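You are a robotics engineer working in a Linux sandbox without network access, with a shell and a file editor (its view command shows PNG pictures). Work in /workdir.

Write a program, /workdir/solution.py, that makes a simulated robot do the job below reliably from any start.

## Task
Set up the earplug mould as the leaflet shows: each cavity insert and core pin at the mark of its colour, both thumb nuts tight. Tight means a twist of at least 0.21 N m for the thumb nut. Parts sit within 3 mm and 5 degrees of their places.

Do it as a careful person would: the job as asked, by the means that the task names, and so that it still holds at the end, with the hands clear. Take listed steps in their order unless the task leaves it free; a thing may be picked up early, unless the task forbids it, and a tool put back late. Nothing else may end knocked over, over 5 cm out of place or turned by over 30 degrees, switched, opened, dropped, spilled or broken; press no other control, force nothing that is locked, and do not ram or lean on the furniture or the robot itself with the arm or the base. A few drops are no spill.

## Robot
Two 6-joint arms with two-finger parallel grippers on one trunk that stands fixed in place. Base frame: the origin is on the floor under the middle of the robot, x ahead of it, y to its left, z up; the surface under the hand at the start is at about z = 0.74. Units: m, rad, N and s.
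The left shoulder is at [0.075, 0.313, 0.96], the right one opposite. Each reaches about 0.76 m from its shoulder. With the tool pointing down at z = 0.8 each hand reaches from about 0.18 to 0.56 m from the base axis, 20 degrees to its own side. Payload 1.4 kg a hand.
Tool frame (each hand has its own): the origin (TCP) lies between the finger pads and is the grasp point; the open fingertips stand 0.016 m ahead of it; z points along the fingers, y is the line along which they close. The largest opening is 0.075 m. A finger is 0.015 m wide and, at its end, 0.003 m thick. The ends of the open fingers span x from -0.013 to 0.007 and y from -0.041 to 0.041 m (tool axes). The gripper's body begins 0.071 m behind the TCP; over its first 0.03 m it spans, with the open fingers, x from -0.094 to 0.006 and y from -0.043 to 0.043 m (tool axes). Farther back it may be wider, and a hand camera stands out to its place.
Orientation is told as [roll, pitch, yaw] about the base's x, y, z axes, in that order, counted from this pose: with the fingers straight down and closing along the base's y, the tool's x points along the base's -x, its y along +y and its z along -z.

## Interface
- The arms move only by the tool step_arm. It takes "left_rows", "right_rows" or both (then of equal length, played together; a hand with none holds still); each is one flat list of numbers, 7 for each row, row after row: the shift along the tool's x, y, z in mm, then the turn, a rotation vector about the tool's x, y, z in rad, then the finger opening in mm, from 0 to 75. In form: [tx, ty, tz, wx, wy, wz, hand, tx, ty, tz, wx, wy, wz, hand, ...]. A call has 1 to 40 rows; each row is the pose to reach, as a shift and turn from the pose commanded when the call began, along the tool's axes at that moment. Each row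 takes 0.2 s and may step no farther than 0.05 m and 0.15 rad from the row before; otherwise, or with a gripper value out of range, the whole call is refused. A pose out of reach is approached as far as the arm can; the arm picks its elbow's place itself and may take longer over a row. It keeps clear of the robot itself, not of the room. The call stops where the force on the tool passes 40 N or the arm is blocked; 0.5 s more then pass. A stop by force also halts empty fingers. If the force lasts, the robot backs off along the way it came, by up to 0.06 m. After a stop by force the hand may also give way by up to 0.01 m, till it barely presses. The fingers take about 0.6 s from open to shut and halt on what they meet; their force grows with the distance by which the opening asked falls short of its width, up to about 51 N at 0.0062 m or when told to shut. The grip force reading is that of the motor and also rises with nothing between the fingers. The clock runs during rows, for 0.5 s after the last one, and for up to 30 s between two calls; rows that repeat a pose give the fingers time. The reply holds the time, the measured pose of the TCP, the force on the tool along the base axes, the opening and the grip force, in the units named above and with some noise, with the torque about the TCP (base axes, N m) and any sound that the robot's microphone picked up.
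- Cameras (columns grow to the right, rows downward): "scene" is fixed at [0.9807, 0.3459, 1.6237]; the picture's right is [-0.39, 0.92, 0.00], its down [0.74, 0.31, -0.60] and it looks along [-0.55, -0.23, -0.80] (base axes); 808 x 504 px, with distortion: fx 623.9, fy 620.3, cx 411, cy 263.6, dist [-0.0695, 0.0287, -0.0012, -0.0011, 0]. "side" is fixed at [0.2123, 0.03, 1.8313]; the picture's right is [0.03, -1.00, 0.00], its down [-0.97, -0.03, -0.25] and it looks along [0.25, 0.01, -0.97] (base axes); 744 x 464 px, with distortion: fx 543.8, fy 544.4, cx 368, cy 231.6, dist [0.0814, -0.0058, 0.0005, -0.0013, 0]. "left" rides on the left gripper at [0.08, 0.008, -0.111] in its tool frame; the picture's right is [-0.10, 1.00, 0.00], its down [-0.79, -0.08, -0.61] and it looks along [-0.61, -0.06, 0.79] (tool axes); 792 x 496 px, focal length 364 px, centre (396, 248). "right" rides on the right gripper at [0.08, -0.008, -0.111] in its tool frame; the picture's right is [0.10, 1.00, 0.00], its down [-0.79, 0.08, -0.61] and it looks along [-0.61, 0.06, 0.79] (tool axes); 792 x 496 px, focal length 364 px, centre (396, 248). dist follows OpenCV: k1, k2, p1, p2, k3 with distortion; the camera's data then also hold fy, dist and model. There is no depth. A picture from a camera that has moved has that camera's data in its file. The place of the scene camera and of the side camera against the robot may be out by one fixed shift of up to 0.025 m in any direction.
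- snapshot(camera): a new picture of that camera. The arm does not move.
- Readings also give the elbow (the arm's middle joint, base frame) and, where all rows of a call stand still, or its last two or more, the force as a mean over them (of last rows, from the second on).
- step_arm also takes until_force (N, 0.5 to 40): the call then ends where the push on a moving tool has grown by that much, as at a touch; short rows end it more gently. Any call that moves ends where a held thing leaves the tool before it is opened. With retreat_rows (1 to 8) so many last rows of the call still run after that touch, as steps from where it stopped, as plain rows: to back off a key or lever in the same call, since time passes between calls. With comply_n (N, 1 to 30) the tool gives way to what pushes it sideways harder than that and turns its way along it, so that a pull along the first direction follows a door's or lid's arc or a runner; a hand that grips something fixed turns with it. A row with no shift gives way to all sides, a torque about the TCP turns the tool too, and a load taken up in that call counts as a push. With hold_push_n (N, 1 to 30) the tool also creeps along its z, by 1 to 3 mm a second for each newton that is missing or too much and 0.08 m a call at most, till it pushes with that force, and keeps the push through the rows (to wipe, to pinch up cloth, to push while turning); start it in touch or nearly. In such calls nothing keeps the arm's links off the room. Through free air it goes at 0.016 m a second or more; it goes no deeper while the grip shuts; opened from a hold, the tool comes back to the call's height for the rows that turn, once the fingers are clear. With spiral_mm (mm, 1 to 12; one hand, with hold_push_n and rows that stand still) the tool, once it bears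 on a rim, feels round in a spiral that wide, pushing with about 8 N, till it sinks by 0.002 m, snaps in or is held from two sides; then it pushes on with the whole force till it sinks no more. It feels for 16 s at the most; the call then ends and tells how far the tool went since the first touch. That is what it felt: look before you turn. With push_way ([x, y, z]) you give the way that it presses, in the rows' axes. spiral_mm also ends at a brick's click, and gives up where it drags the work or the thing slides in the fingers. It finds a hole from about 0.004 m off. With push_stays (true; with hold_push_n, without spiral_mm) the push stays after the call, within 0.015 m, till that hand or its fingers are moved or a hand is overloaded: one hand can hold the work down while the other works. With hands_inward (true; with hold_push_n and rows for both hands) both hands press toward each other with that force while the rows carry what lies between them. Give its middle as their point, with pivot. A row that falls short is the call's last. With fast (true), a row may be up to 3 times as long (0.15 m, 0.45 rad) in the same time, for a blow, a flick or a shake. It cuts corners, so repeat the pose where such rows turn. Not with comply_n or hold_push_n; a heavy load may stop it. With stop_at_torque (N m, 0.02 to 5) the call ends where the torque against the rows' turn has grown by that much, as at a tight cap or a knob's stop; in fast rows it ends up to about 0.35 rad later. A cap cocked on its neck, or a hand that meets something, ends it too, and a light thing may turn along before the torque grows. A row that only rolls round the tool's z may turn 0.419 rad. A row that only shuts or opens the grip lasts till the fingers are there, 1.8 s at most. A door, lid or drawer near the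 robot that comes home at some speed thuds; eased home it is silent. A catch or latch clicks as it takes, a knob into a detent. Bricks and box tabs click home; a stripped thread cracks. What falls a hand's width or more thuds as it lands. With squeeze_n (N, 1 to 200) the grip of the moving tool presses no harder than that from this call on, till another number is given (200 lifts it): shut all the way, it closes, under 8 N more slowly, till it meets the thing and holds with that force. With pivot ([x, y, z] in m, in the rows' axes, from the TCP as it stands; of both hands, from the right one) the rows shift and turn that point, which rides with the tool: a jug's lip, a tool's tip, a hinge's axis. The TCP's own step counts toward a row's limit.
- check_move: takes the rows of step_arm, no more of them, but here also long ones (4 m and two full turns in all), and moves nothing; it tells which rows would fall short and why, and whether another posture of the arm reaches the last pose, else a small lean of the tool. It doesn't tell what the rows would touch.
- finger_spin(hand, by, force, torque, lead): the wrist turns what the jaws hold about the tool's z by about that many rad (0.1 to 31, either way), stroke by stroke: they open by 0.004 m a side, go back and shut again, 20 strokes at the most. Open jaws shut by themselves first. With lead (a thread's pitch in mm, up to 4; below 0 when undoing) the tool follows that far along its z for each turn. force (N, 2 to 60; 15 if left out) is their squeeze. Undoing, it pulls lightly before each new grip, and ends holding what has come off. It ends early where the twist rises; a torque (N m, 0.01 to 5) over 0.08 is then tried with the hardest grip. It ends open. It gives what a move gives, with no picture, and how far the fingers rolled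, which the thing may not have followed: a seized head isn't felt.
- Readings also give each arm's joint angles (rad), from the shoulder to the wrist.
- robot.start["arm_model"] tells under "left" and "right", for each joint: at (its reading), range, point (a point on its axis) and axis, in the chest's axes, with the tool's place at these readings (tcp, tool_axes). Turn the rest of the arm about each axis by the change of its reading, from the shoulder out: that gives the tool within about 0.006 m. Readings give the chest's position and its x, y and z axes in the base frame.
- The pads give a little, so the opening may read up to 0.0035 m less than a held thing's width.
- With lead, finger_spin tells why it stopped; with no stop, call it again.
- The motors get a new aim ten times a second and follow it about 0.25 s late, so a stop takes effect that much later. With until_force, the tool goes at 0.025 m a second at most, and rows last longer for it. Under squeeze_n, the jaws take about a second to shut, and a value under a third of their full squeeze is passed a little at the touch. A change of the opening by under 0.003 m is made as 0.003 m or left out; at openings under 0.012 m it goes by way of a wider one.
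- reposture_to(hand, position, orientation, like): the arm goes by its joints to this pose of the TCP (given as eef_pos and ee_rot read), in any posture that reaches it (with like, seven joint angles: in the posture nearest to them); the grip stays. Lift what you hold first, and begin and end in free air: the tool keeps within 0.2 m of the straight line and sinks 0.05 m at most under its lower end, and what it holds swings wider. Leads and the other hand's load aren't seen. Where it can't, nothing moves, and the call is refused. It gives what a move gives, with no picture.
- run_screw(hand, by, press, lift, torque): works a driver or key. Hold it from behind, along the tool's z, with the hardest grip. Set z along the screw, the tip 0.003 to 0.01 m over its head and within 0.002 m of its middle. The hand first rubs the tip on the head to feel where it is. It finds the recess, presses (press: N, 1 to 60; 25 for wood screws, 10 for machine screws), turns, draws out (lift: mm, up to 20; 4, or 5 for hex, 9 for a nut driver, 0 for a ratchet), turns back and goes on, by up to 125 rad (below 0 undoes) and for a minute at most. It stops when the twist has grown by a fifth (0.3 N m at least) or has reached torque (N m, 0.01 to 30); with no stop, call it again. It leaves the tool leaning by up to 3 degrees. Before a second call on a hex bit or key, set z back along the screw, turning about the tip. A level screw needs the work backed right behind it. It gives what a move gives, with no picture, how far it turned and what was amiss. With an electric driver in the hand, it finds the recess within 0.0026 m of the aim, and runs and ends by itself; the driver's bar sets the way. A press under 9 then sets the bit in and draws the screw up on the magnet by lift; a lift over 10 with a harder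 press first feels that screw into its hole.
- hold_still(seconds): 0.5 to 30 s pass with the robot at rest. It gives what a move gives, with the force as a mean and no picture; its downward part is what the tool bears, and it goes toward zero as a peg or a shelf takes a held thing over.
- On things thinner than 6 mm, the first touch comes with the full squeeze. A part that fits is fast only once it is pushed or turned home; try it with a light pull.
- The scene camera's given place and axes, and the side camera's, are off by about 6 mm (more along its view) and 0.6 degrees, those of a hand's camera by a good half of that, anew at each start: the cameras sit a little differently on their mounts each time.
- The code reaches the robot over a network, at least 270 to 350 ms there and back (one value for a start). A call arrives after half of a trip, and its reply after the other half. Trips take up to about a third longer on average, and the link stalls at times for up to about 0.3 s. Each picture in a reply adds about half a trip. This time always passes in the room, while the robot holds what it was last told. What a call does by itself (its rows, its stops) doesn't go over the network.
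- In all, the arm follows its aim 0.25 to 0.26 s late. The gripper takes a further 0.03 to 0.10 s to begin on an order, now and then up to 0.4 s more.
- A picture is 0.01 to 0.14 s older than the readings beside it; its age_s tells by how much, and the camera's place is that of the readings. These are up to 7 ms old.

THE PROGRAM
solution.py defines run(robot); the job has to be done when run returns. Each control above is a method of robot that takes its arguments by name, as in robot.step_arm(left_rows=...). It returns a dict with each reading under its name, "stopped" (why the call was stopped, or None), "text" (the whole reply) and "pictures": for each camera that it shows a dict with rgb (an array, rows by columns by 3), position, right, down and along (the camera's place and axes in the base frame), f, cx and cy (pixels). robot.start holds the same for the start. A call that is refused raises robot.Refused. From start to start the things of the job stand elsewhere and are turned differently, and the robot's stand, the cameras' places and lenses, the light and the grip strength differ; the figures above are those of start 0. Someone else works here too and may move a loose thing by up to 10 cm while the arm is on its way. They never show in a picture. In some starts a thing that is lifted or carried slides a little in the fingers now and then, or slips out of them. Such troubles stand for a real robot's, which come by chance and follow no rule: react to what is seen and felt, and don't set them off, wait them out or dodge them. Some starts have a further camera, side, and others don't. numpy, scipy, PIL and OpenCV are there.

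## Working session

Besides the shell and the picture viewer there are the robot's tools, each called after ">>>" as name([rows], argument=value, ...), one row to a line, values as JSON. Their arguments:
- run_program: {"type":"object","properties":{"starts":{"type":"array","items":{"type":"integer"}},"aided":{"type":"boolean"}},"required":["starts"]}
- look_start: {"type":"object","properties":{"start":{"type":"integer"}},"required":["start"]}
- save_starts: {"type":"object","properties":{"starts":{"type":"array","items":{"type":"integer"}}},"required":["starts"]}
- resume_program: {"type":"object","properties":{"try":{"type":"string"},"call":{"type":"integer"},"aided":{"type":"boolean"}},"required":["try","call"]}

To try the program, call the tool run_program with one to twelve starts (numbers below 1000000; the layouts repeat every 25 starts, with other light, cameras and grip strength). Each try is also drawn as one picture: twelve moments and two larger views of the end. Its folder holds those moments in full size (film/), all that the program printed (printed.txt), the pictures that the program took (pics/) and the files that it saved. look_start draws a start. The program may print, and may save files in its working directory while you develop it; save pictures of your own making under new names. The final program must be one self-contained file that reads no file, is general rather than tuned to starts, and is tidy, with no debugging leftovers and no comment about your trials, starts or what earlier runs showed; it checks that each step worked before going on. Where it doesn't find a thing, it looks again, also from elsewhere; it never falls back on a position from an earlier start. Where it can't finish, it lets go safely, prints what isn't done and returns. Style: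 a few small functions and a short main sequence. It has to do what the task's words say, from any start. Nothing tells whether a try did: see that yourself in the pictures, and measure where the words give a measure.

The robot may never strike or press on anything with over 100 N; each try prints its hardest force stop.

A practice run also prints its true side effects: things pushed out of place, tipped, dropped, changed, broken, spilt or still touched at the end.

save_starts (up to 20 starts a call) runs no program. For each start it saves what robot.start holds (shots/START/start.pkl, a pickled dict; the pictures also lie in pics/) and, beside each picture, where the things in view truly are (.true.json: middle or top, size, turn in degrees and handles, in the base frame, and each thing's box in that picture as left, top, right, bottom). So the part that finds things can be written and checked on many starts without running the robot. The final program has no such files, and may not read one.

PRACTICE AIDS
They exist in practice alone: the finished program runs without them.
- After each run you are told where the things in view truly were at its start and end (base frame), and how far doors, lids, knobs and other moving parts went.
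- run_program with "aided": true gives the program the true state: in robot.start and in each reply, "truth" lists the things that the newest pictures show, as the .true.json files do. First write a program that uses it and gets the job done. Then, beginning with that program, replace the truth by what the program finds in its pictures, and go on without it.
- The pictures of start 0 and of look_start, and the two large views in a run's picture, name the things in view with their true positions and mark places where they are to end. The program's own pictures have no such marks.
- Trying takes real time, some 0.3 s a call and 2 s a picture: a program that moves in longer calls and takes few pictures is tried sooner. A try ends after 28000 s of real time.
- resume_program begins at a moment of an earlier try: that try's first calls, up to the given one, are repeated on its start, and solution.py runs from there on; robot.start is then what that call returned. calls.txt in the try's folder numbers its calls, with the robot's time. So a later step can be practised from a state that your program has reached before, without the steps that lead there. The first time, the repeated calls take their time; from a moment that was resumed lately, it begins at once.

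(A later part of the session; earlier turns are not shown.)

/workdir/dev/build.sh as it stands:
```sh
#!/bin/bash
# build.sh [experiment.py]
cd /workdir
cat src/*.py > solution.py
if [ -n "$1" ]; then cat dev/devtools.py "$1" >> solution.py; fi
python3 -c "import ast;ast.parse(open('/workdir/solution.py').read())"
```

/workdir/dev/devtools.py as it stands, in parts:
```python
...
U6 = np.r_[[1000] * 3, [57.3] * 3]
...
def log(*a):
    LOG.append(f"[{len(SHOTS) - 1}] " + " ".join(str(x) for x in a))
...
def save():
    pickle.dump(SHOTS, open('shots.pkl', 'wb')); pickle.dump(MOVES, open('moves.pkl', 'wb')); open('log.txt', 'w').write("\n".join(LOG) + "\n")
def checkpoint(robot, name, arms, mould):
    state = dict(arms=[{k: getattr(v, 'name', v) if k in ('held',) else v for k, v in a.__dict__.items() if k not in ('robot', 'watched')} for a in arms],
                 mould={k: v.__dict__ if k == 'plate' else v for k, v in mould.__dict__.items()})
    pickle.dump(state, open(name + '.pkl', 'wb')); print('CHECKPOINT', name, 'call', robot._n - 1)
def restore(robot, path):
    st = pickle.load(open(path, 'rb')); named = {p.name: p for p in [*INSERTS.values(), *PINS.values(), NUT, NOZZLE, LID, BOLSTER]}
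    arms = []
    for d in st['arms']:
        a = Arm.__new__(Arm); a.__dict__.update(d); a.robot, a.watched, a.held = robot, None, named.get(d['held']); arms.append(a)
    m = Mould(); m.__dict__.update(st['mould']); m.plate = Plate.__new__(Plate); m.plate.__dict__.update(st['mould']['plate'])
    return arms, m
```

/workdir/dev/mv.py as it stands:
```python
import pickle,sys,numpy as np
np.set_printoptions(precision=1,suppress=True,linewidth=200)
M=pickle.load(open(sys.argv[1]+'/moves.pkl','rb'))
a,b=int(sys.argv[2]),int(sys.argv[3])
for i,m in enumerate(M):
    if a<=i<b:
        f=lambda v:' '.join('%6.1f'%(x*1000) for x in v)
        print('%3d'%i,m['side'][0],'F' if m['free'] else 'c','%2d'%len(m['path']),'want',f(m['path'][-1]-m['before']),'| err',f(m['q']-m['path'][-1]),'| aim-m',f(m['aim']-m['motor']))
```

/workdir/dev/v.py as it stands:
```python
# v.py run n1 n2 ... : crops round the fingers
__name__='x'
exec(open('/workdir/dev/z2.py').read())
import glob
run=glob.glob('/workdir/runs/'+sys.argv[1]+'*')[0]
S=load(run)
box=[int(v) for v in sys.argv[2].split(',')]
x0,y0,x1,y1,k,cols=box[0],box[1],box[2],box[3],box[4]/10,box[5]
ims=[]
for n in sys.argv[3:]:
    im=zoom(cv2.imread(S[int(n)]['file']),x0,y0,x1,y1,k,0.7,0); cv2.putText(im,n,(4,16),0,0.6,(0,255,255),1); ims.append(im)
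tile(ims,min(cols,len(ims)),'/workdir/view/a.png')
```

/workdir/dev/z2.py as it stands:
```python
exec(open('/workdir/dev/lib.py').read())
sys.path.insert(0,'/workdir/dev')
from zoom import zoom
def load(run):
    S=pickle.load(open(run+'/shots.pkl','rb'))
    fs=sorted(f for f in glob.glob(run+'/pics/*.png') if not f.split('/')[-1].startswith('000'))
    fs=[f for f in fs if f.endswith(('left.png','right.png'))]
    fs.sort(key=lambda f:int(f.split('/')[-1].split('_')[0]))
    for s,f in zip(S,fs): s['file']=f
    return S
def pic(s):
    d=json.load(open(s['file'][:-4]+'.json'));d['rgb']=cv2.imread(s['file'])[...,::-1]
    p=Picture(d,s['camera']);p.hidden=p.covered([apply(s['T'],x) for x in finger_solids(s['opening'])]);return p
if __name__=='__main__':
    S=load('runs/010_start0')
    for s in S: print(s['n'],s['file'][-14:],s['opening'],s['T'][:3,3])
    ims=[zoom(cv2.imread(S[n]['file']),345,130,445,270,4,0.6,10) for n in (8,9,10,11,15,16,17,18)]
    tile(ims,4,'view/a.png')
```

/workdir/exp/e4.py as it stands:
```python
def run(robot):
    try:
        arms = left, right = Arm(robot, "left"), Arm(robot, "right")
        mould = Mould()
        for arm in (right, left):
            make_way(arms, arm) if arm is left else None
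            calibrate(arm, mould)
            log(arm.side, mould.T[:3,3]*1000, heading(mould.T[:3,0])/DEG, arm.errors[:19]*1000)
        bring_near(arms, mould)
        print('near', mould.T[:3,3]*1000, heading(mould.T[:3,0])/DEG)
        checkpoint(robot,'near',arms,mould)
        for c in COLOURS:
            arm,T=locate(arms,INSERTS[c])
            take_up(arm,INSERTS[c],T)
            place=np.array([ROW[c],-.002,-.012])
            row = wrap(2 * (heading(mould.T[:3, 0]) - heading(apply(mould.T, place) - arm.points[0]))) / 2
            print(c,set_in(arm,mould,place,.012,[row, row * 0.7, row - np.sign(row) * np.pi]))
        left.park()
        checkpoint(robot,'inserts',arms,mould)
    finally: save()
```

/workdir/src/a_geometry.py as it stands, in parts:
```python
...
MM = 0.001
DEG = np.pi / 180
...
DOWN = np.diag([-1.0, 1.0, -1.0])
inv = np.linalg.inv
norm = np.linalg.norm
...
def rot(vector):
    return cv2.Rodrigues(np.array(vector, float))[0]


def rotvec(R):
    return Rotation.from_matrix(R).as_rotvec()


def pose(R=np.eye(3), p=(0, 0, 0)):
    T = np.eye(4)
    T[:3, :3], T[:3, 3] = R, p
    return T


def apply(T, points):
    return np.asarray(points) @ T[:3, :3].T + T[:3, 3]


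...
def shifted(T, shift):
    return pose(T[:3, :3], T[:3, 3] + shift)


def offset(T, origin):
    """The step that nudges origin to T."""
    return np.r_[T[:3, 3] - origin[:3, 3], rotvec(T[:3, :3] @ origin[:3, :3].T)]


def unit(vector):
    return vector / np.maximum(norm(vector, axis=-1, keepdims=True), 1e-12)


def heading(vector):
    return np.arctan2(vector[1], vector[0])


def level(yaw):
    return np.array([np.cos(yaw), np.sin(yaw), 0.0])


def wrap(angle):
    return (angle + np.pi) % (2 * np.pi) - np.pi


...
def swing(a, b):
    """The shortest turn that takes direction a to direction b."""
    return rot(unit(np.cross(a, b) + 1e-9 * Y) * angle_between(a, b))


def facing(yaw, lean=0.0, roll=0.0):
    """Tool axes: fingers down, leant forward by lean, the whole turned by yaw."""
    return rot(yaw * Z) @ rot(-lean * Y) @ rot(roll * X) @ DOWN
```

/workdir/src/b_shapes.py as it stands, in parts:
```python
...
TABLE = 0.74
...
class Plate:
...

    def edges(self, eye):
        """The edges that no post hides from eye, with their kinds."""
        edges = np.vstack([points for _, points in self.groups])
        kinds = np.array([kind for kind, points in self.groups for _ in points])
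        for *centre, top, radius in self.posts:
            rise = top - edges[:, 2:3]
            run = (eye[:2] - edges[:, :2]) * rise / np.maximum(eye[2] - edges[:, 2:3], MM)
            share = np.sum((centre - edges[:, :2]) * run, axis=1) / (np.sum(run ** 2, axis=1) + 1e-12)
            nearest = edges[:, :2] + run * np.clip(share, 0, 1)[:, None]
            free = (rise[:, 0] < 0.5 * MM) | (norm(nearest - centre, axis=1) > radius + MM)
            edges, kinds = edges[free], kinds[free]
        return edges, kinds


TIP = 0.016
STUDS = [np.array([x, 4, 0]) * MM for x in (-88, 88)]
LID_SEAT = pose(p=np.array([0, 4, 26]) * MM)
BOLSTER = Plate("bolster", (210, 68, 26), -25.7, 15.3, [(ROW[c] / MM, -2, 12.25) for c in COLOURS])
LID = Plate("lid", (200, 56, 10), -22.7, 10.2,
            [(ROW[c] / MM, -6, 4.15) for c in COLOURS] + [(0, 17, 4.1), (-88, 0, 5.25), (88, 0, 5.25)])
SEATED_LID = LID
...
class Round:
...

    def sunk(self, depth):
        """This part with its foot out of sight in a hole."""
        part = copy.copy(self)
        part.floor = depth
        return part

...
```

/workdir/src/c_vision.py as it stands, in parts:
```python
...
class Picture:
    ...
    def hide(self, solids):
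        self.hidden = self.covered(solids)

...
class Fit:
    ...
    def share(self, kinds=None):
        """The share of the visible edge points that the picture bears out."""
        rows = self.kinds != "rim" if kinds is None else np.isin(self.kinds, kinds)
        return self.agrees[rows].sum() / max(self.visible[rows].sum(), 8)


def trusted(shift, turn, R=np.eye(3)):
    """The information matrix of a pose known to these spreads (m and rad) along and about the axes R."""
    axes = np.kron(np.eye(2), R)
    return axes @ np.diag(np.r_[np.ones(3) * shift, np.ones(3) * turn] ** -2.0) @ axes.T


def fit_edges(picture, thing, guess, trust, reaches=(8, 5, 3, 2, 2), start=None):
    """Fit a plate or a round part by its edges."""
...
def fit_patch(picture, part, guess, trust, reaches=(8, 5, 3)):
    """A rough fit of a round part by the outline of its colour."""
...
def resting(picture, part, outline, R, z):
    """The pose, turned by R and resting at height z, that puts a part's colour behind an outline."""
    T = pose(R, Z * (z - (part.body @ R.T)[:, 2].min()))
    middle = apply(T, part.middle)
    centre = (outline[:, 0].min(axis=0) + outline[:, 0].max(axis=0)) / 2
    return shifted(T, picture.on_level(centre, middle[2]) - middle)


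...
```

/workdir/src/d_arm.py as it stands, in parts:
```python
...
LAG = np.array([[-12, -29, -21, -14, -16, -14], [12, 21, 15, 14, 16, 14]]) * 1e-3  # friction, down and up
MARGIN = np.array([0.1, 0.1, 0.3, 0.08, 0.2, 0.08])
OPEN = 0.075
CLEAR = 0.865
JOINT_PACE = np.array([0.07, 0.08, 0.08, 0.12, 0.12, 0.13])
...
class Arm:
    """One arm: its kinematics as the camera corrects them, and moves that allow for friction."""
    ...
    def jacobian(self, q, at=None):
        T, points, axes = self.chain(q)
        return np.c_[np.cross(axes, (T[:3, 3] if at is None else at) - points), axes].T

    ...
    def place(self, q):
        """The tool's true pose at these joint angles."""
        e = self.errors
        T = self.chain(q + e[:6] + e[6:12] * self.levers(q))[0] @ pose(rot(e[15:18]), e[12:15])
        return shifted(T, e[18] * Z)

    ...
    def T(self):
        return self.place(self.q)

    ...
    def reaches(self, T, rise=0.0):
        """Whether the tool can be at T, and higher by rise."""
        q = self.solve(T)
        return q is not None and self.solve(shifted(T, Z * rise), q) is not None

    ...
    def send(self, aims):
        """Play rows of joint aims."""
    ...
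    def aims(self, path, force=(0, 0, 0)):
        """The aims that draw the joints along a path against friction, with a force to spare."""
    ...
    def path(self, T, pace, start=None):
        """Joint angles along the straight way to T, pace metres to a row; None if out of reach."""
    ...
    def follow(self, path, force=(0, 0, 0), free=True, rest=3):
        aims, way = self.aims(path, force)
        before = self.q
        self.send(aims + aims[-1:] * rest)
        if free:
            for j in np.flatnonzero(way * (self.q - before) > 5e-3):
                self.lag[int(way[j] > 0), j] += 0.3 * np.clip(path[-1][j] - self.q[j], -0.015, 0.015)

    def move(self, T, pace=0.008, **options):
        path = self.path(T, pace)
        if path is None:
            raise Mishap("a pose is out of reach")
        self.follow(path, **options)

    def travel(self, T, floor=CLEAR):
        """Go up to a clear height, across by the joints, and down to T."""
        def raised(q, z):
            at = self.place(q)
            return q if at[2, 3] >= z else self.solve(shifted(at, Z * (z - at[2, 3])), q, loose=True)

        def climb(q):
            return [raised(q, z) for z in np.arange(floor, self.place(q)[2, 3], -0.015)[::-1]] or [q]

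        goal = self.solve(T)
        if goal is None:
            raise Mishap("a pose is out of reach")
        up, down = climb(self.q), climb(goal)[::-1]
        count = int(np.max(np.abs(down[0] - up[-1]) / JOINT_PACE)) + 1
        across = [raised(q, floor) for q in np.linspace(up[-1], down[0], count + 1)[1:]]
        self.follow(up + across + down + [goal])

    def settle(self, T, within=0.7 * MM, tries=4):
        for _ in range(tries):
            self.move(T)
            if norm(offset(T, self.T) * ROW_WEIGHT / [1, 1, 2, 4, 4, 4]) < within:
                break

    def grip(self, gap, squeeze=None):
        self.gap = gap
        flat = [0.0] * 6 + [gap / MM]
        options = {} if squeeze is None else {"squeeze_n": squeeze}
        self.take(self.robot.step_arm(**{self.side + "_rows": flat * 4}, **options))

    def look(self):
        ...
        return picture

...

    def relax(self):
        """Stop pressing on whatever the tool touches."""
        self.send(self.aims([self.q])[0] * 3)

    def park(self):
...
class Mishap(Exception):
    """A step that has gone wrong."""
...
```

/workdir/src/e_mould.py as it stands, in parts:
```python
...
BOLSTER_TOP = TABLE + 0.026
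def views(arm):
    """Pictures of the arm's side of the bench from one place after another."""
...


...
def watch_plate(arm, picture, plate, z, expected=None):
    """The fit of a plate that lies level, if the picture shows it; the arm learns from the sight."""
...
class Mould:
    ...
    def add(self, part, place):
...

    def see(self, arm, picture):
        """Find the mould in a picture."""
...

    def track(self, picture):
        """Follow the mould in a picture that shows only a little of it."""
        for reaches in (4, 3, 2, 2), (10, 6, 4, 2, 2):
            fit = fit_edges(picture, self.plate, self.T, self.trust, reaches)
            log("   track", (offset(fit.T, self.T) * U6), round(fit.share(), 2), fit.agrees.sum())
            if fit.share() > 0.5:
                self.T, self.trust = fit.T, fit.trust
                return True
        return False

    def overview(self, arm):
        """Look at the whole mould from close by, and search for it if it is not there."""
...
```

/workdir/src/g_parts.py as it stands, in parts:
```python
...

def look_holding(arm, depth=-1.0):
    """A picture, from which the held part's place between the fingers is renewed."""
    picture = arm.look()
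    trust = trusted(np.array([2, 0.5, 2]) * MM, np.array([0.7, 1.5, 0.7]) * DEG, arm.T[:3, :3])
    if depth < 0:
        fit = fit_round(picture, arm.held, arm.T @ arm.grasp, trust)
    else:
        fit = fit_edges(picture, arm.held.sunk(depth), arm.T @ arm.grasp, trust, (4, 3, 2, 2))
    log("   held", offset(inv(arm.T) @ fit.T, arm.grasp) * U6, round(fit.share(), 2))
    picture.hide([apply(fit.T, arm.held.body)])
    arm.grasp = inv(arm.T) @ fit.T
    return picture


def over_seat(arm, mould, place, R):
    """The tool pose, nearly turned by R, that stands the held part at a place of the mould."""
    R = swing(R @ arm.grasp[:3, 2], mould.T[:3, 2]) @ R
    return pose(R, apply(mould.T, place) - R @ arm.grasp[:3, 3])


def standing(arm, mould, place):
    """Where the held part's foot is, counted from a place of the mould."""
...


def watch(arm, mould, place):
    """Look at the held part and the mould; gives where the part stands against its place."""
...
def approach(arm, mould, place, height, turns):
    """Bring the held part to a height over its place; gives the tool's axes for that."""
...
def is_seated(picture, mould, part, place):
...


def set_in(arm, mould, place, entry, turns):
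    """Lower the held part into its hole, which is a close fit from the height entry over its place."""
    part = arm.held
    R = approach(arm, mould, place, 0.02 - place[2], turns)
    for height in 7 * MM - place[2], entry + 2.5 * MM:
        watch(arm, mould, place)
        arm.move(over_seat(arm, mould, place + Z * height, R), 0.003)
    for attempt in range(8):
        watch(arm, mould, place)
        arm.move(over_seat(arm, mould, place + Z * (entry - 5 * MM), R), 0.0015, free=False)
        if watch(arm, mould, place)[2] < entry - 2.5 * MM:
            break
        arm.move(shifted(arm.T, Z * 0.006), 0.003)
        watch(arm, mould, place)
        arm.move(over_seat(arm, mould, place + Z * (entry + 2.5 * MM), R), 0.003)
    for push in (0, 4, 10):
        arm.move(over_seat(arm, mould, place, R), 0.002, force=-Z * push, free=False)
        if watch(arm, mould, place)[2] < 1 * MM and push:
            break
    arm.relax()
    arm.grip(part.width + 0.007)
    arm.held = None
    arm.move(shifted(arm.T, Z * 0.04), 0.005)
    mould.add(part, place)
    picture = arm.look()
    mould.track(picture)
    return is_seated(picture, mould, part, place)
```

```bash
cd /workdir && python3 - <<'E'
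p='src/d_arm.py'; s=open(p).read()
s=s.replace("""                self.lag[int(way[j] > 0), j] += 0.3 * np.clip(path[-1][j] - self.q[j], -0.015, 0.015)
""","""                self.lag[int(way[j] > 0), j] += 0.2 * np.clip(path[-1][j] - self.q[j], -0.008, 0.008)
""")
s=s.replace("np.flatnonzero(way * (self.q - before) > 5e-3)","np.flatnonzero(way * (path[-1] - before) > 4e-3)")
s=s.replace("self.follow(up + across + down + [goal])","self.follow(up + across + down + [goal], free=False)")
s=s.replace("""    def grip(self, gap""","""    def trim(self, T, point, span=0.0):
        \"\"\"Flick the wrist until the shoulder alone would lower a point of the tool to where it is at T.

        The wrist sticks and slips in finer steps than the big joints; span is the lever on which the yaw counts.
        \"\"\"
        extra, last = np.zeros(6), np.zeros(6)
        for count in range(12):
            at = apply(self.T, point)
            J = self.jacobian(self.q, at)[[0, 1, 2, 5]] * [0, 1, 0, 1, 1, 1] * [[1], [1], [1], [span]]
            step = np.linalg.pinv(J) @ np.r_[apply(T, point) - at, offset(T, self.T)[5] * span] * WRIST
            miss = np.abs(step) * norm(J, axis=0)
            if norm(miss) < (0.2 + 0.03 * count) * MM:
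                break
            way = np.sign(step) * (miss > 0.15 * MM)
            extra += np.where(way * last > 0, 3.5e-3, 0) - np.where(way * last < 0, 3e-3, 0)
            last = np.where(way, way, last)
            rest = self.resting() + step * np.abs(way)
            self.send([rest + way * (0.6 * np.ptp(self.lag, axis=0) + extra + 0.4 * np.abs(step)), rest, rest])
        log("   trim", count, miss[3:] * 1000)

    def dip(self, depth):
        \"\"\"Lower the tool by the shoulder alone, so that the other joints stay as they are.\"\"\"
        turn = -depth / self.jacobian(self.q)[2, 1] * np.eye(6)[1]
        self.follow([self.q + turn * share for share in np.linspace(0.2, 1, 5)], free=False)

    def grip(self, gap""")
s=s.replace("""    def relax(self):
        \"\"\"Stop pressing on whatever the tool touches.\"\"\"
        self.send(self.aims([self.q])[0] * 3)
""","""    def resting(self):
        return self.aims([self.q])[0][0]

    def relax(self):
        \"\"\"Stop pressing on whatever the tool touches.\"\"\"
        self.send([self.resting()] * 3)
""")
s=s.replace("OPEN = 0.075\n","WRIST = np.array([0, 0, 0, 1, 1, 1])\nOPEN = 0.075\n")
open(p,'w').write(s)

p='src/g_parts.py'; s=open(p).read()
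old=s[s.index("def look_holding"):s.index("def over_seat")]
new='''def look_holding(arm, depth=-1.0):
    """A picture, from which the held part's place between the fingers is renewed."""
    picture, expected = arm.look(), arm.T @ arm.grasp
    sight = swing(Z, unit(expected[:3, 3] - picture.camera[:3, 3]))
    pinch = trusted(np.array([3, 0.5, 3]) * MM, np.array([0.5, 4, 0.5]) * DEG, arm.T[:3, :3])
    steady = trusted(np.array([3, 3, 0.4]) * MM, 0.5 * DEG, sight)
    fit = fit_edges(picture, arm.held.sunk(depth), expected, pinch + steady, (3, 2, 2))
    if fit.share() < 0.75:
        start = fit_patch(picture, arm.held, expected, pinch).T if depth < 0 else None
        loose = fit_edges(picture, arm.held.sunk(depth), expected, pinch, (5, 3, 2, 2), start)
        log("   loose", round(fit.share(), 2), round(loose.share(), 2))
        fit = loose if loose.share() > fit.share() + 0.08 else fit
    log("   held", offset(inv(arm.T) @ fit.T, arm.grasp) * U6, round(fit.share(), 2))
    picture.hide([apply(fit.T, arm.held.body)])
    arm.grasp = inv(arm.T) @ fit.T
    return picture


'''
s=s.replace(old,new)
old=s[s.index("def set_in"):]
new='''def peck(arm, mould, mouth, R):
    """Try the held part at the mouth of its hole until it goes in."""
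    for attempt in range(10):
        arm.move(over_seat(arm, mould, mouth + Z * 3 * MM, R), 0.003)
        watch(arm, mould, mouth)
        aside = level(2.4 * attempt) * 0.25 * MM * max(attempt - 1, 0) ** 0.5
        arm.trim(over_seat(arm, mould, mouth + aside, R), arm.grasp[:3, 3])
        arm.dip(max(standing(arm, mould, mouth)[2], 0) + 6 * MM)
        height = watch(arm, mould, mouth)[2]
        if height < -2.5 * MM:
            return True
        sight = unit(arm.grasp[:3, 3] - arm.mount[:3, 3])
        arm.grasp = shifted(arm.grasp, sight * np.clip(-0.7 * height, -MM, MM) / (arm.T[2, :3] @ sight))
        arm.move(shifted(arm.T, Z * 0.006), 0.003)
    return False


def set_in(arm, mould, place, entry, turns):
    """Lower the held part into its hole, which is a close fit from the height entry over its place."""
    part = arm.held
    R = approach(arm, mould, place, 0.02 - place[2], turns)
    watch(arm, mould, place)
    arm.move(over_seat(arm, mould, place + Z * (8 * MM - place[2]), R), 0.003)
    watch(arm, mould, place)
    peck(arm, mould, place + Z * entry, R)
    for push in (1, 4):
        arm.move(over_seat(arm, mould, place, R), 0.002, force=-Z * push, free=False)
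        if watch(arm, mould, place)[2] < 1 * MM:
            break
    arm.relax()
    arm.grip(part.width + 0.007)
    arm.held = None
    arm.move(shifted(arm.T, Z * 0.04), 0.005)
    mould.add(part, place)
    picture = arm.look()
    mould.track(picture)
    return is_seated(picture, mould, part, place)
'''
s=s.replace(old,new)
open(p,'w').write(s)
E
dev/build.sh exp/e4.py
```

```text
(no output)
```

>>> run_program(starts=[0])

```text
start 0: the program crashed; ended at 207 s after 109 calls; force stops 0; side effects: none; picture: runs/017_start0/film.png
truly, at the start (base frame, m): mould bolster middle [0.492, 0.081, 0.773], turned -145.0 degrees; cavity insert middle [0.457, 0.294, 0.758], turned -96.0 degrees; core pin middle [0.575, 0.267, 0.764], turned -96.0 degrees; cavity insert middle [0.466, 0.39, 0.758], turned -96.0 degrees; core pin middle [0.53, 0.271, 0.764], turned -96.0 degrees; cavity insert middle [0.452, 0.246, 0.758], turned -96.0 degrees; core pin middle [0.583, 0.346, 0.764], turned -96.0 degrees; cavity insert middle [0.462, 0.342, 0.758], turned -96.0 degrees; core pin middle [0.538, 0.351, 0.764], turned -96.0 degrees; mould lid plate middle [0.566, -0.146, 0.761], turned -92.0 degrees; filling nozzle middle [0.466, -0.143, 0.76], turned -92.0 degrees; thumb nut middle [0.468, -0.083, 0.752], turned -92.0 degrees; thumb nut middle [0.463, -0.23, 0.752], turned -58.0 degrees; insert tray middle [0.514, 0.313, 0.754], turned -96.0 degrees; plate tray middle [0.516, -0.144, 0.748], turned -92.0 degrees
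truly, at the end (base frame, m): mould bolster middle [0.318, -0.05, 0.773], turned -118.0 degrees; cavity insert middle [0.339, -0.006, 0.768], turned 146.0 degrees; core pin middle [0.575, 0.266, 0.764], turned -96.0 degrees; cavity insert middle [0.544, 0.384, 0.758], turned -101.0 degrees; core pin middle [0.53, 0.271, 0.764], turned -96.0 degrees; cavity insert middle [0.452, 0.246, 0.758], turned -96.0 degrees; core pin middle [0.583, 0.346, 0.764], turned -96.0 degrees; cavity insert middle [0.462, 0.342, 0.758], turned -96.0 degrees; core pin middle [0.538, 0.351, 0.764], turned -96.0 degrees; mould lid plate middle [0.566, -0.146, 0.761], turned -92.0 degrees; filling nozzle middle [0.466, -0.143, 0.76], turned -92.0 degrees; thumb nut middle [0.468, -0.083, 0.752], turned -92.0 degrees; thumb nut middle [0.463, -0.23, 0.752], turned -58.0 degrees; insert tray middle [0.514, 0.313, 0.754], turned -96.0 degrees; leaflet middle [0.767, 0.204, 0.873], turned -87.0 degrees; plate tray middle [0.516, -0.144, 0.748], turned -92.0 degrees
near [314.47 -55.6  768.48] -119.52771914767764
CHECKPOINT near call 61
green True
Traceback (most recent call last):
  File "solution.py", line 1166, in run
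    take_up(arm,INSERTS[c],T)
    ~~~~~~~^^^^^^^^^^^^^^^^^^
  File "solution.py", line 990, in take_up
    raise Mishap(f"the {part.name} is no longer where it was")
<run_path>.Mishap: the blue insert is no longer where it was
```

```bash
cd /workdir && grep -E ' at |trim|seated|loose|lost' runs/017_start0/log.txt | cut -c1-100
```

```text
[23]   at [-2.51  0.87 32.28]
[24]   at [-1.46  0.21 19.82]
[25]   at [0.01 0.54 3.3 ]
[25]    trim 3 [0.26 0.04 0.  ]
[26]   at [ 0.08 -0.53 -2.14]
[27]   at [-1.89 -3.83  0.58]
[27]    trim 10 [0.27 0.05 0.01]
[28]   at [-0.31 -0.31 -4.8 ]
[29]   at [-0.38 -0.28  0.54]
[30]  seated [ 0.    0.09  0.25 -0.71 -0.08  0.  ] 0.87
```

```bash
cd /workdir && python3 dev/v.py 017 0,0,792,496,10,2 31 32; grep -n "" runs/017_start0/calls.txt | sed -n '104,112p' | cut -c1-200; python3 dev/mv.py runs/017_start0 38 48
```

```text
104:104 194.2 s step_arm
105:105 194.5 s snapshot
106:106 201.7 s step_arm
107:107 202.0 s snapshot
108:108 206.0 s step_arm
109:109 206.3 s snapshot
 38 l c 10 want -126.5  419.1  -11.6 -492.0  -20.4 -157.8 | err   -2.7   -0.5    4.1   -5.2   -2.7   -2.7 | aim-m   -6.5   20.2   12.1   -5.8  -10.7  -10.5
 39 l F  7 want   -0.6   46.8   56.0 -101.4    2.1   -0.5 | err    0.6    1.4   -6.9    8.6    0.5    0.5 | aim-m    0.2   19.5   22.2  -20.4   13.7    0.0
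 40 l F  5 want   -0.3   40.3   24.4  -68.0   -0.5   -0.3 | err    0.3   -2.3   -0.4    1.6    0.5    0.3 | aim-m   -1.5   20.9   16.1  -15.4   -0.2   -1.7
 41 l F 11 want    0.0  -77.8  -48.0  126.3    0.0    0.0 | err   -0.0    2.5    0.8   -0.3   -0.0    0.4 | aim-m    0.8  -30.8  -19.3    9.4    1.2   -1.2
 42 l c 21 want  994.4  112.9 -436.3  413.5 -150.3 -1060.0 | err    8.7  -11.2   19.1  -10.1   -4.4   -1.7 | aim-m    0.4   30.8  -38.0   19.7   -9.1  -12.5
 43 l c  8 want -156.2  -45.1  286.2 -214.8   -8.6 -144.1 | err   -5.0    4.6   -5.8    9.6   -2.4   -9.4 | aim-m   -3.3   17.5   21.1  -23.5  -12.1   -3.3
 44 l F  5 want    7.3   11.6   33.0  -54.5    2.6   11.7 | err   -2.4    3.1   -7.5    8.1    0.5    0.6 | aim-m   10.2   16.8   23.3  -21.5   13.1   12.8
 45 l F  2 want    3.6    5.2   12.0  -21.3    0.1    0.6 | err   -0.8    1.5   -4.9    3.7   -0.1   -0.6 | aim-m   10.8   17.4   22.3  -19.3    1.7   -0.0
 46 l c  5 want    0.0   22.9    0.0    0.0    0.0    0.0 | err    0.0   -8.4    0.0   -0.9   -0.3    0.0 | aim-m    0.7   27.6    0.3   -1.7    2.4    0.6
 47 l F  3 want    0.0  -10.4   -8.0   18.5    0.0    0.0 | err   -0.0    0.8   -0.4    0.8   -0.0   -0.0 | aim-m    0.7  -29.0  -17.9    8.4    2.1    0.6
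```

View /workdir/view/a.png

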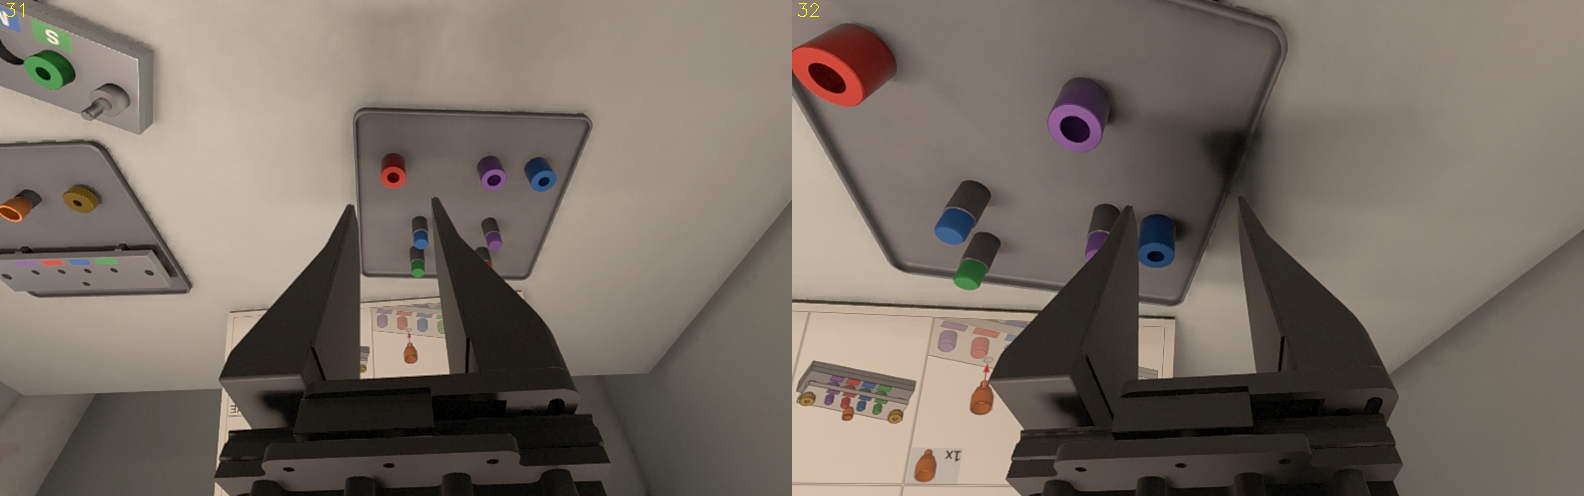

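```bash
cd /workdir && cat > dev/full.py <<'E'
import sys,glob,pickle,json,time
exec(''.join(open(f).read() for f in sorted(glob.glob('/workdir/src/*.py'))))
np.set_printoptions(precision=2,suppress=True,linewidth=170)
U6 = np.r_[[1000] * 3, [57.3] * 3]
def log(*a): pass
class FakeRobot:
    def __init__(s,n): s.start=pickle.load(open(f'/workdir/shots/{n}/start.pkl','rb'))
def things(n):
    out={}
    for f in glob.glob(f'/workdir/shots/{n}/pics/*.true.json'):
        for t in json.load(open(f))['things']: out[(t['name'],tuple(t['centre']))]=t
    return list(out.values())
E
cat > dev/t1.py <<'E'
exec(open('/workdir/dev/full.py').read())
for n in range(25):
    r=FakeRobot(n);arm=Arm(r,'right')
    if n==0: print(arm.low,arm.high)
    t=[t for t in things(n) if 'lid' in t['name']][0]
    L=pose(rot(t['yaw']*DEG*Z),[*t['centre'][:2],.766]);out=[]
    outward=level(heading(L[:3,3]-arm.points[0]))
    for s in (0,np.pi):
        yaw=t['yaw']*DEG+s
        side=np.sign(level(yaw+np.pi/2)@outward)
        res=None
        for roll in range(0,45,3):
            for lean in (0,10,-10,20,-20):
                R=facing(yaw,lean*DEG,side*roll*DEG);T=pose(R,L[:3,3]-Z*.015-R[:,2]*TIP)
                if arm.reaches(shifted(T,.012*outward),.04) and arm.reaches(T): res=(roll,lean);break
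            if res:break
        out.append((round(wrap(yaw)/DEG),res))
    print(n,t['centre'][:2],t['yaw'],round(norm((L[:3,3]-arm.points[0])[:2]),3),out)
E
python3 dev/t1.py
```

```text
[-2.58 -1.54  0.03 -1.54  0.03 -2.06] [3.02 2.06 3.05 1.54 3.11 2.06]
0 [0.566, -0.146] -92.0 0.529 [(-92, (0, 0)), (88, (0, 20))]
1 [0.569, -0.244] -91.0 0.512 [(-91, (0, 0)), (89, (0, 10))]
2 [0.568, -0.242] -91.0 0.511 [(-91, (0, 0)), (89, (0, 10))]
3 [0.57, -0.265] -90.0 0.511 [(-90, (0, 0)), (90, (0, 0))]
4 [0.57, -0.215] -90.0 0.517 [(-90, (0, 0)), (90, (0, 20))]
5 [0.556, -0.252] -80.0 0.498 [(-80, (0, 0)), (100, (0, 0))]
6 [0.561, -0.252] -85.0 0.503 [(-85, (0, 0)), (95, (0, 0))]
7 [0.554, -0.256] -90.0 0.496 [(-90, (0, 0)), (90, (0, 0))]
8 [0.533, -0.355] -91.0 0.476 [(-91, (0, 0)), (89, (0, 0))]
9 [0.558, -0.229] -98.0 0.503 [(-98, (0, 0)), (82, (0, 10))]
10 [0.564, -0.215] -95.0 0.511 [(-95, (0, 0)), (85, (0, 10))]
11 [0.55, -0.217] -94.0 0.497 [(-94, (0, 0)), (86, (0, 0))]
12 [0.563, -0.214] -87.0 0.51 [(-87, (0, 0)), (93, (0, 10))]
13 [0.563, -0.311] -86.0 0.503 [(-86, (0, 0)), (94, (0, 0))]
14 [0.567, -0.151] -89.0 0.529 [(-89, (0, -10)), (91, (3, 10))]
15 [0.57, -0.215] -90.0 0.517 [(-90, (0, 0)), (90, (0, 20))]
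16 [0.57, -0.165] -90.0 0.528 [(-90, (0, -10)), (90, (3, 10))]
17 [0.52, -0.185] -86.0 0.474 [(-86, (0, 0)), (94, (0, 0))]
18 [0.532, -0.19] -90.0 0.485 [(-90, (0, 0)), (90, (0, 0))]
19 [0.57, -0.165] -90.0 0.527 [(-90, (0, -10)), (90, (3, 10))]
20 [0.541, -0.244] -91.0 0.484 [(-91, (0, 0)), (89, (0, 0))]
21 [0.561, -0.159] -85.0 0.52 [(-85, (0, 0)), (95, (0, 20))]
22 [0.551, -0.155] -85.0 0.512 [(-85, (0, 0)), (95, (0, 10))]
23 [0.617, -0.159] -87.0 0.574 [(-87, (12, 0)), (93, (12, 20))]
24 [0.564, -0.14] -81.0 0.529 [(-81, (3, 0)), (99, (3, 10))]
```

```bash
cd /workdir && python3 - <<'E'
p='src/b_shapes.py'; s=open(p).read()
s=s.replace('''    def edges(self, eye):
        """The edges that no post''','''    def sunk(self, depth):
        return self

    def edges(self, eye):
        """The edges that no post''')
s=s.replace("LID_SEAT = pose(p=np.array([0, 4, 26]) * MM)","LID_SEAT = np.array([0, 4, 26]) * MM")
open(p,'w').write(s)
p='src/e_mould.py'; s=open(p).read()
s=s.replace("if fit.share() > 0.5:\n                self.T","if fit.share() > 0.5 and fit.agrees.sum() > 40:\n                self.T")
open(p,'w').write(s)
p='src/g_parts.py'; s=open(p).read()
s=s.replace("""        start = fit_patch(picture, arm.held, expected, pinch).T if depth < 0 else None
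        loose = fit_edges(picture, arm.held.sunk(depth), expected, pinch, (5, 3, 2, 2), start)
""","""        start = fit_patch(picture, arm.held, expected, pinch).T if depth < 0 and arm.held is not LID else None
        loose = fit_edges(picture, arm.held.sunk(depth), expected, pinch, (12, 8, 5, 3, 2) if arm.held is LID else (5, 3, 2, 2), start)
""")
s=s.replace("""    R = swing(R @ arm.grasp[:3, 2], mould.T[:3, 2]) @ R
""","""    R = mould.T[:3, :3] @ arm.grasp[:3, :3].T if R is None else swing(R @ arm.grasp[:3, 2], mould.T[:3, 2]) @ R
""").replace("def over_seat(arm, mould, place, R):","def over_seat(arm, mould, place, R=None):")
s=s.replace("+ 6 * MM)\n        height","+ 7 * MM)\n        height").replace("if height < -2.5 * MM","if height < -2 * MM")
open(p,'w').write(s)
E
cat > src/h_lid.py <<'E'


# ---------------------------------------------------------------- the lid

LID_REST = TABLE + 0.026
STUD_TOP = 0.024  # how high the lid is over its seat when it meets the studs


def lid_grip(arm, mould, lid):
    """The tool pose across the lid's middle from which the arm can also lay it on the mould."""
    outward = level(heading(lid[:3, 3] - arm.points[0]))
    for roll, lean, turn in itertools.product(range(0, 24, 3), (0, 10, -10, 20), (0, np.pi)):
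        yaw = heading(lid[:3, 0]) + turn
        R = facing(yaw, lean * DEG, np.sign(level(yaw + np.pi / 2) @ outward) * roll * DEG)
        T = pose(R, lid[:3, 3] - Z * (0.015 - 0.0003 * roll) - R[:, 2] * TIP)
        laid = mould.T @ pose(p=LID_SEAT) @ inv(lid) @ T
        if arm.reaches(shifted(T, 0.008 * outward), 0.04) and arm.reaches(T) and arm.reaches(laid, 0.06):
            return T
    raise Mishap("the lid is out of reach")


def take_lid(arm, mould):
    for picture in views(arm):
        fit = watch_plate(arm, picture, LID, LID_REST)
        if fit:
            break
    else:
        raise Mishap("the lid is not to be seen")
    lid, arm.gap = fit.T, OPEN
    grasp = inv(lid_grip(arm, mould, lid)) @ lid
    log("lid", lid[:3, 3] * 1000, heading(lid[:3, 0]) / DEG, rotvec(grasp[:3, :3] @ DOWN) / DEG)
    arm.travel(shifted(lid @ inv(grasp), Z * 0.04))
    fit = watch_plate(arm, arm.look(), LID, LID_REST, lid)
    if fit is None or norm(offset(fit.T, lid)[:3]) > 0.02:
        raise Mishap("the lid is no longer where it was")
    arm.move(shifted(fit.T @ inv(grasp), Z * 0.017), 0.005)
    fit = fit_edges(arm.look(), LID, fit.T, fit.trust, (5, 3, 2, 2))
    arm.settle(fit.T @ inv(grasp), 1.5 * MM)
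    arm.grip(0)
    log("  gripped", arm.opening)
    if abs(arm.opening - 0.055) > 3.5 * MM:
        arm.grip(OPEN)
        raise Mishap("the fingers missed the lid")
    arm.held, arm.grasp = LID, inv(arm.T) @ fit.T
    look_holding(arm)
    arm.move(shifted(arm.T, Z * 0.035), 0.004)
    look_holding(arm)


def hole_heights(arm, mould):
    """How high the held lid's ends are over their seats."""
    return apply(inv(mould.T) @ arm.T @ arm.grasp, [stud * X for stud in STUDS])[:, 2] - LID_SEAT[2]


def lay_lid(arm, mould):
    arm.travel(over_seat(arm, mould, LID_SEAT + [0, 0.07, 0.06]))
    if not mould.see(arm, look_holding(arm)):
        raise Mishap("the mould is no longer where it was")
    for attempt in range(5):
        arm.move(over_seat(arm, mould, LID_SEAT + [0, 0.02, STUD_TOP + 0.012]), 0.005)
        watch(arm, mould, LID_SEAT)
        arm.move(over_seat(arm, mould, LID_SEAT + [0, 0, STUD_TOP + 0.005]), 0.003)
        arm.trim(over_seat(arm, mould, LID_SEAT + Z * STUD_TOP), arm.grasp[:3, 3], 0.088)
        log("holes", hole_heights(arm, mould) * 1000)
        arm.dip(hole_heights(arm, mould).max() - STUD_TOP + 8 * MM)
        watch(arm, mould, LID_SEAT)
        log("holes", hole_heights(arm, mould) * 1000)
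        if hole_heights(arm, mould).max() < STUD_TOP - 2.5 * MM:
            break
        arm.move(shifted(arm.T, Z * 0.012), 0.003)
    for push in (1, 4):
        arm.move(over_seat(arm, mould, LID_SEAT), 0.002, force=-Z * push, free=False)
        watch(arm, mould, LID_SEAT)
        log("holes", hole_heights(arm, mould) * 1000)
        if hole_heights(arm, mould).max() < 1.5 * MM:
            break
    arm.relax()
    arm.grip(OPEN)
    arm.held, arm.load = None, 0
    arm.move(shifted(arm.T, Z * 0.05), 0.005)
    mould.T, mould.plate, mould.z = mould.T @ pose(p=LID_SEAT), SEATED_LID, BOLSTER_TOP + LID_SEAT[2]
    mould.track(arm.look())
E
cat > exp/e6.py <<'E'
def run(robot):
    try:
        arms, mould = restore(robot, '/workdir/runs/014_start0/inserts.pkl'); left, right = arms
        right.lag = LAG.copy(); left.lag = LAG.copy()
        mould.overview(right)
        take_lid(right, mould)
        checkpoint(robot,'lidheld',arms,mould)
        lay_lid(right, mould)
        mould.overview(right)
        checkpoint(robot,'lid',arms,mould)
    finally: save()
E
dev/build.sh exp/e6.py
```

```text
(no output)
```

>>> resume_program(try="014_start0", call=248)

```text
start 0: the program ran to its end; ended at 522 s after 41 calls; force stops 0; side effects: none; picture: runs/018_start0/film.png
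truly, at the start (base frame, m): mould bolster middle [0.492, 0.081, 0.773], turned -145.0 degrees; cavity insert middle [0.457, 0.294, 0.758], turned -96.0 degrees; core pin middle [0.575, 0.267, 0.764], turned -96.0 degrees; cavity insert middle [0.466, 0.39, 0.758], turned -96.0 degrees; core pin middle [0.53, 0.271, 0.764], turned -96.0 degrees; cavity insert middle [0.452, 0.246, 0.758], turned -96.0 degrees; core pin middle [0.583, 0.346, 0.764], turned -96.0 degrees; cavity insert middle [0.462, 0.342, 0.758], turned -96.0 degrees; core pin middle [0.538, 0.351, 0.764], turned -96.0 degrees; mould lid plate middle [0.566, -0.146, 0.761], turned -92.0 degrees; filling nozzle middle [0.466, -0.143, 0.76], turned -92.0 degrees; thumb nut middle [0.468, -0.083, 0.752], turned -92.0 degrees; thumb nut middle [0.463, -0.23, 0.752], turned -58.0 degrees; insert tray middle [0.514, 0.313, 0.754], turned -96.0 degrees; plate tray middle [0.516, -0.144, 0.748], turned -92.0 degrees
truly, at the end (base frame, m): mould bolster middle [0.313, -0.047, 0.773], turned -114.0 degrees; cavity insert middle [0.331, -0.002, 0.768], turned 150.0 degrees; core pin middle [0.575, 0.267, 0.764], turned -96.0 degrees; cavity insert middle [0.318, -0.032, 0.768], turned 137.0 degrees; core pin middle [0.53, 0.271, 0.764], turned -96.0 degrees; cavity insert middle [0.305, -0.06, 0.768], turned 157.0 degrees; core pin middle [0.583, 0.346, 0.764], turned -96.0 degrees; cavity insert middle [0.292, -0.089, 0.768], turned 145.0 degrees; core pin middle [0.538, 0.351, 0.764], turned -96.0 degrees; mould lid plate middle [0.317, -0.049, 0.787], turned -114.0 degrees; filling nozzle middle [0.466, -0.143, 0.76], turned -92.0 degrees; thumb nut middle [0.468, -0.083, 0.752], turned -92.0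 degrees; thumb nut middle [0.463, -0.23, 0.752], turned -58.0 degrees; plate tray middle [0.516, -0.144, 0.748], turned -92.0 degrees; insert tray middle [0.514, 0.313, 0.754], turned -96.0 degrees
CHECKPOINT lidheld call 15
CHECKPOINT lid call 41
```

```bash
cd /workdir && ls runs | tail -1; cut -c1-120 runs/018*/log.txt;  python3 dev/mv.py runs/018* 0 40
```

```text
018_start0
[1] lid [ 585.29 -142.74  766.05] -91.56502437764685 [ 31.     9.26 176.01]
[3]   gripped 0.0564
[4]    held [ 0.29  0.56  0.52 -0.03  0.13  0.12] 0.79
[5]    held [-0.07  0.05  0.14  0.09 -0.48  0.03] 0.78
[6]    loose 0.69 0.7
[6]    held [ 0.12 -0.08 -0.03 -0.17  0.01  0.1 ] 0.69
[7]    loose 0.71 0.7
[7]    held [-0.1   0.04  0.09  0.05 -0.03 -0.02] 0.71
[7]    track [1.23 0.75 0.53 0.1  0.08 0.07] 0.91 35
[7]    track [1.23 0.75 0.53 0.1  0.08 0.07] 0.91 36
[7] lost track
[7]   at [ 6.14 14.33 29.09]
[7]    trim 9 [0.27 0.08 0.08]
[7] holes [24.87 24.97]
[8]    held [-0.04  0.08  0.04  0.42 -0.81  0.05] 0.79
[8]    track [0. 0. 0. 0. 0. 0.] 0.0 0
[8]    track [0. 0. 0. 0. 0. 0.] 0.0 0
[8] lost track
[8]   at [ 0.29 -0.33 13.63]
[8] holes [13.5  13.76]
[9]    held [-0.01  0.01  0.09  0.17 -0.55  0.01] 0.77
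[9]    track [ 0.01  0.04  0.15  0.07 -0.05  0.02] 0.62 5
[9]    track [ 0.02  0.29  1.14  0.5  -0.35  0.13] 0.86 12
[9] lost track
[9]   at [-0.48 -0.67  8.11]
[9] holes [8.87 7.35]
[10]    held [-0.03  0.03  0.03  0.05 -0.05  0.01] 0.76
[10]    track [-0.02  0.22  0.79  0.37 -0.27  0.11] 0.75 9
[10]    track [-0.5   0.54  0.83  0.32 -0.45  0.52] 0.75 9
[10] lost track
[10]   at [-0.44 -0.71  7.72]
[10] holes [8.48 6.95]
[11]    track [-0.09  1.2  -0.52  0.59  0.06 -0.14] 0.78 185
  0 r c 20 want 1143.1  434.3 -261.7 -252.7   -0.4  374.3 | err    9.5    2.3   -3.4   -0.2   -9.1    5.7 | aim-m   -1.1   17.2  -17.0  -12.5    9.9    7.3
  1 r c 12 want -627.5 -231.5  -30.6  270.0   26.1  144.9 | err   -3.0  -16.7    5.3    0.6   -0.1    2.2 | aim-m   -6.1  -11.0  -26.0   12.2   14.9   10.9
  2 r c 20 want  117.5  926.1 -856.6 -192.4 -322.9 -1378.6 | err    1.9    1.1   19.7   -0.2    1.7   -3.6 | aim-m    6.4   18.4   -4.2  -13.6  -15.1   -9.6
  3 r F  5 want  -10.5   27.8   28.3  -75.6  -11.6   -8.4 | err    0.5    1.8  -12.5   10.9    8.3   -2.9 | aim-m  -10.2   17.3   26.8  -24.4  -22.0  -10.6
  4 r F  3 want    0.2   17.8   43.0  -62.2   -9.1    2.6 | err   -0.2   -6.9   -0.4   -0.1    4.3    0.1 | aim-m    0.4   26.5   16.9  -14.3  -19.4   13.1
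  5 r F  1 want    0.2    6.9    0.4    0.1   -4.3   -0.1 | err   -0.2   -2.5   -6.1    2.2   -0.7   -0.4 | aim-m    0.4   23.9    5.2   -3.5  -16.3    1.4
  6 r F  1 want    0.2    2.5    6.1   -2.2    0.7    0.4 | err   -0.2   -4.8    8.7   -4.7   -0.7   -0.4 | aim-m    0.4   28.4    8.0   -9.3   -1.0    1.4
  7 r F  9 want    0.0  -38.3  -65.6  103.9    0.0    0.0 | err   -0.0   38.3   -7.0   18.2   -0.0   -0.6 | aim-m    0.3  -68.2  -12.8   -4.4    0.3    0.9
  8 r c 26 want  343.2 -736.7 1016.5 -467.5  226.9  716.2 | err    3.0   12.0   12.8   11.4   -0.7    4.6 | aim-m    4.5   11.0    1.8  -26.3   15.4    9.3
  9 r F 10 want  118.3  -52.4  156.5 -147.6   52.9  105.5 | err    4.9   10.9    8.4   15.1   -3.3    1.7 | aim-m    3.9  -40.5    7.0  -29.6   17.5   11.3
 10 r F  6 want   46.5  -21.8   40.5  -53.3   21.1   46.7 | err   -3.1   10.7    2.5   10.7   -9.0    2.1 | aim-m   11.3  -43.1   10.3  -27.3   23.0   10.4
 11 r c  5 want    0.0   27.2    0.0    0.0    0.0    0.0 | err    0.0    7.0   -0.2  -17.4    0.0    0.0 | aim-m   -2.0   14.1   -2.4   14.6    0.8   -0.1
 12 r c  7 want    1.8   31.6   20.8  -56.2    5.2   -0.7 | err    1.8  -18.6  -12.9   33.0   -0.7    0.7 | aim-m    6.6   43.8   28.3  -48.1   16.3   -0.4
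 13 r c  5 want   -1.5   24.4    0.8  -16.4    1.5   -0.8 | err    1.5  -23.2   -1.1   16.4   -1.5    0.5 | aim-m   -0.9   60.9   10.0  -25.7   -2.1    0.3
 14 r F 11 want   -0.0 -102.6  -86.1  189.0   -0.0   -0.0 | err    0.0   -9.0    1.0   -2.6    0.0    0.0 | aim-m   -1.1  -24.6  -20.3   14.0    0.4   -0.3
 15 r c 10 want  -27.2  193.6 -507.7  584.3   26.1  365.0 | err    0.7   -3.7    5.7   -3.5    4.9    1.5 | aim-m   -9.3   24.3  -25.2   15.3   11.7    9.9
```

```bash
cd /workdir && python3 dev/v.py 018 150,0,650,400,10,3 4 6 7 8 10 11
```

```text
(no output)
```

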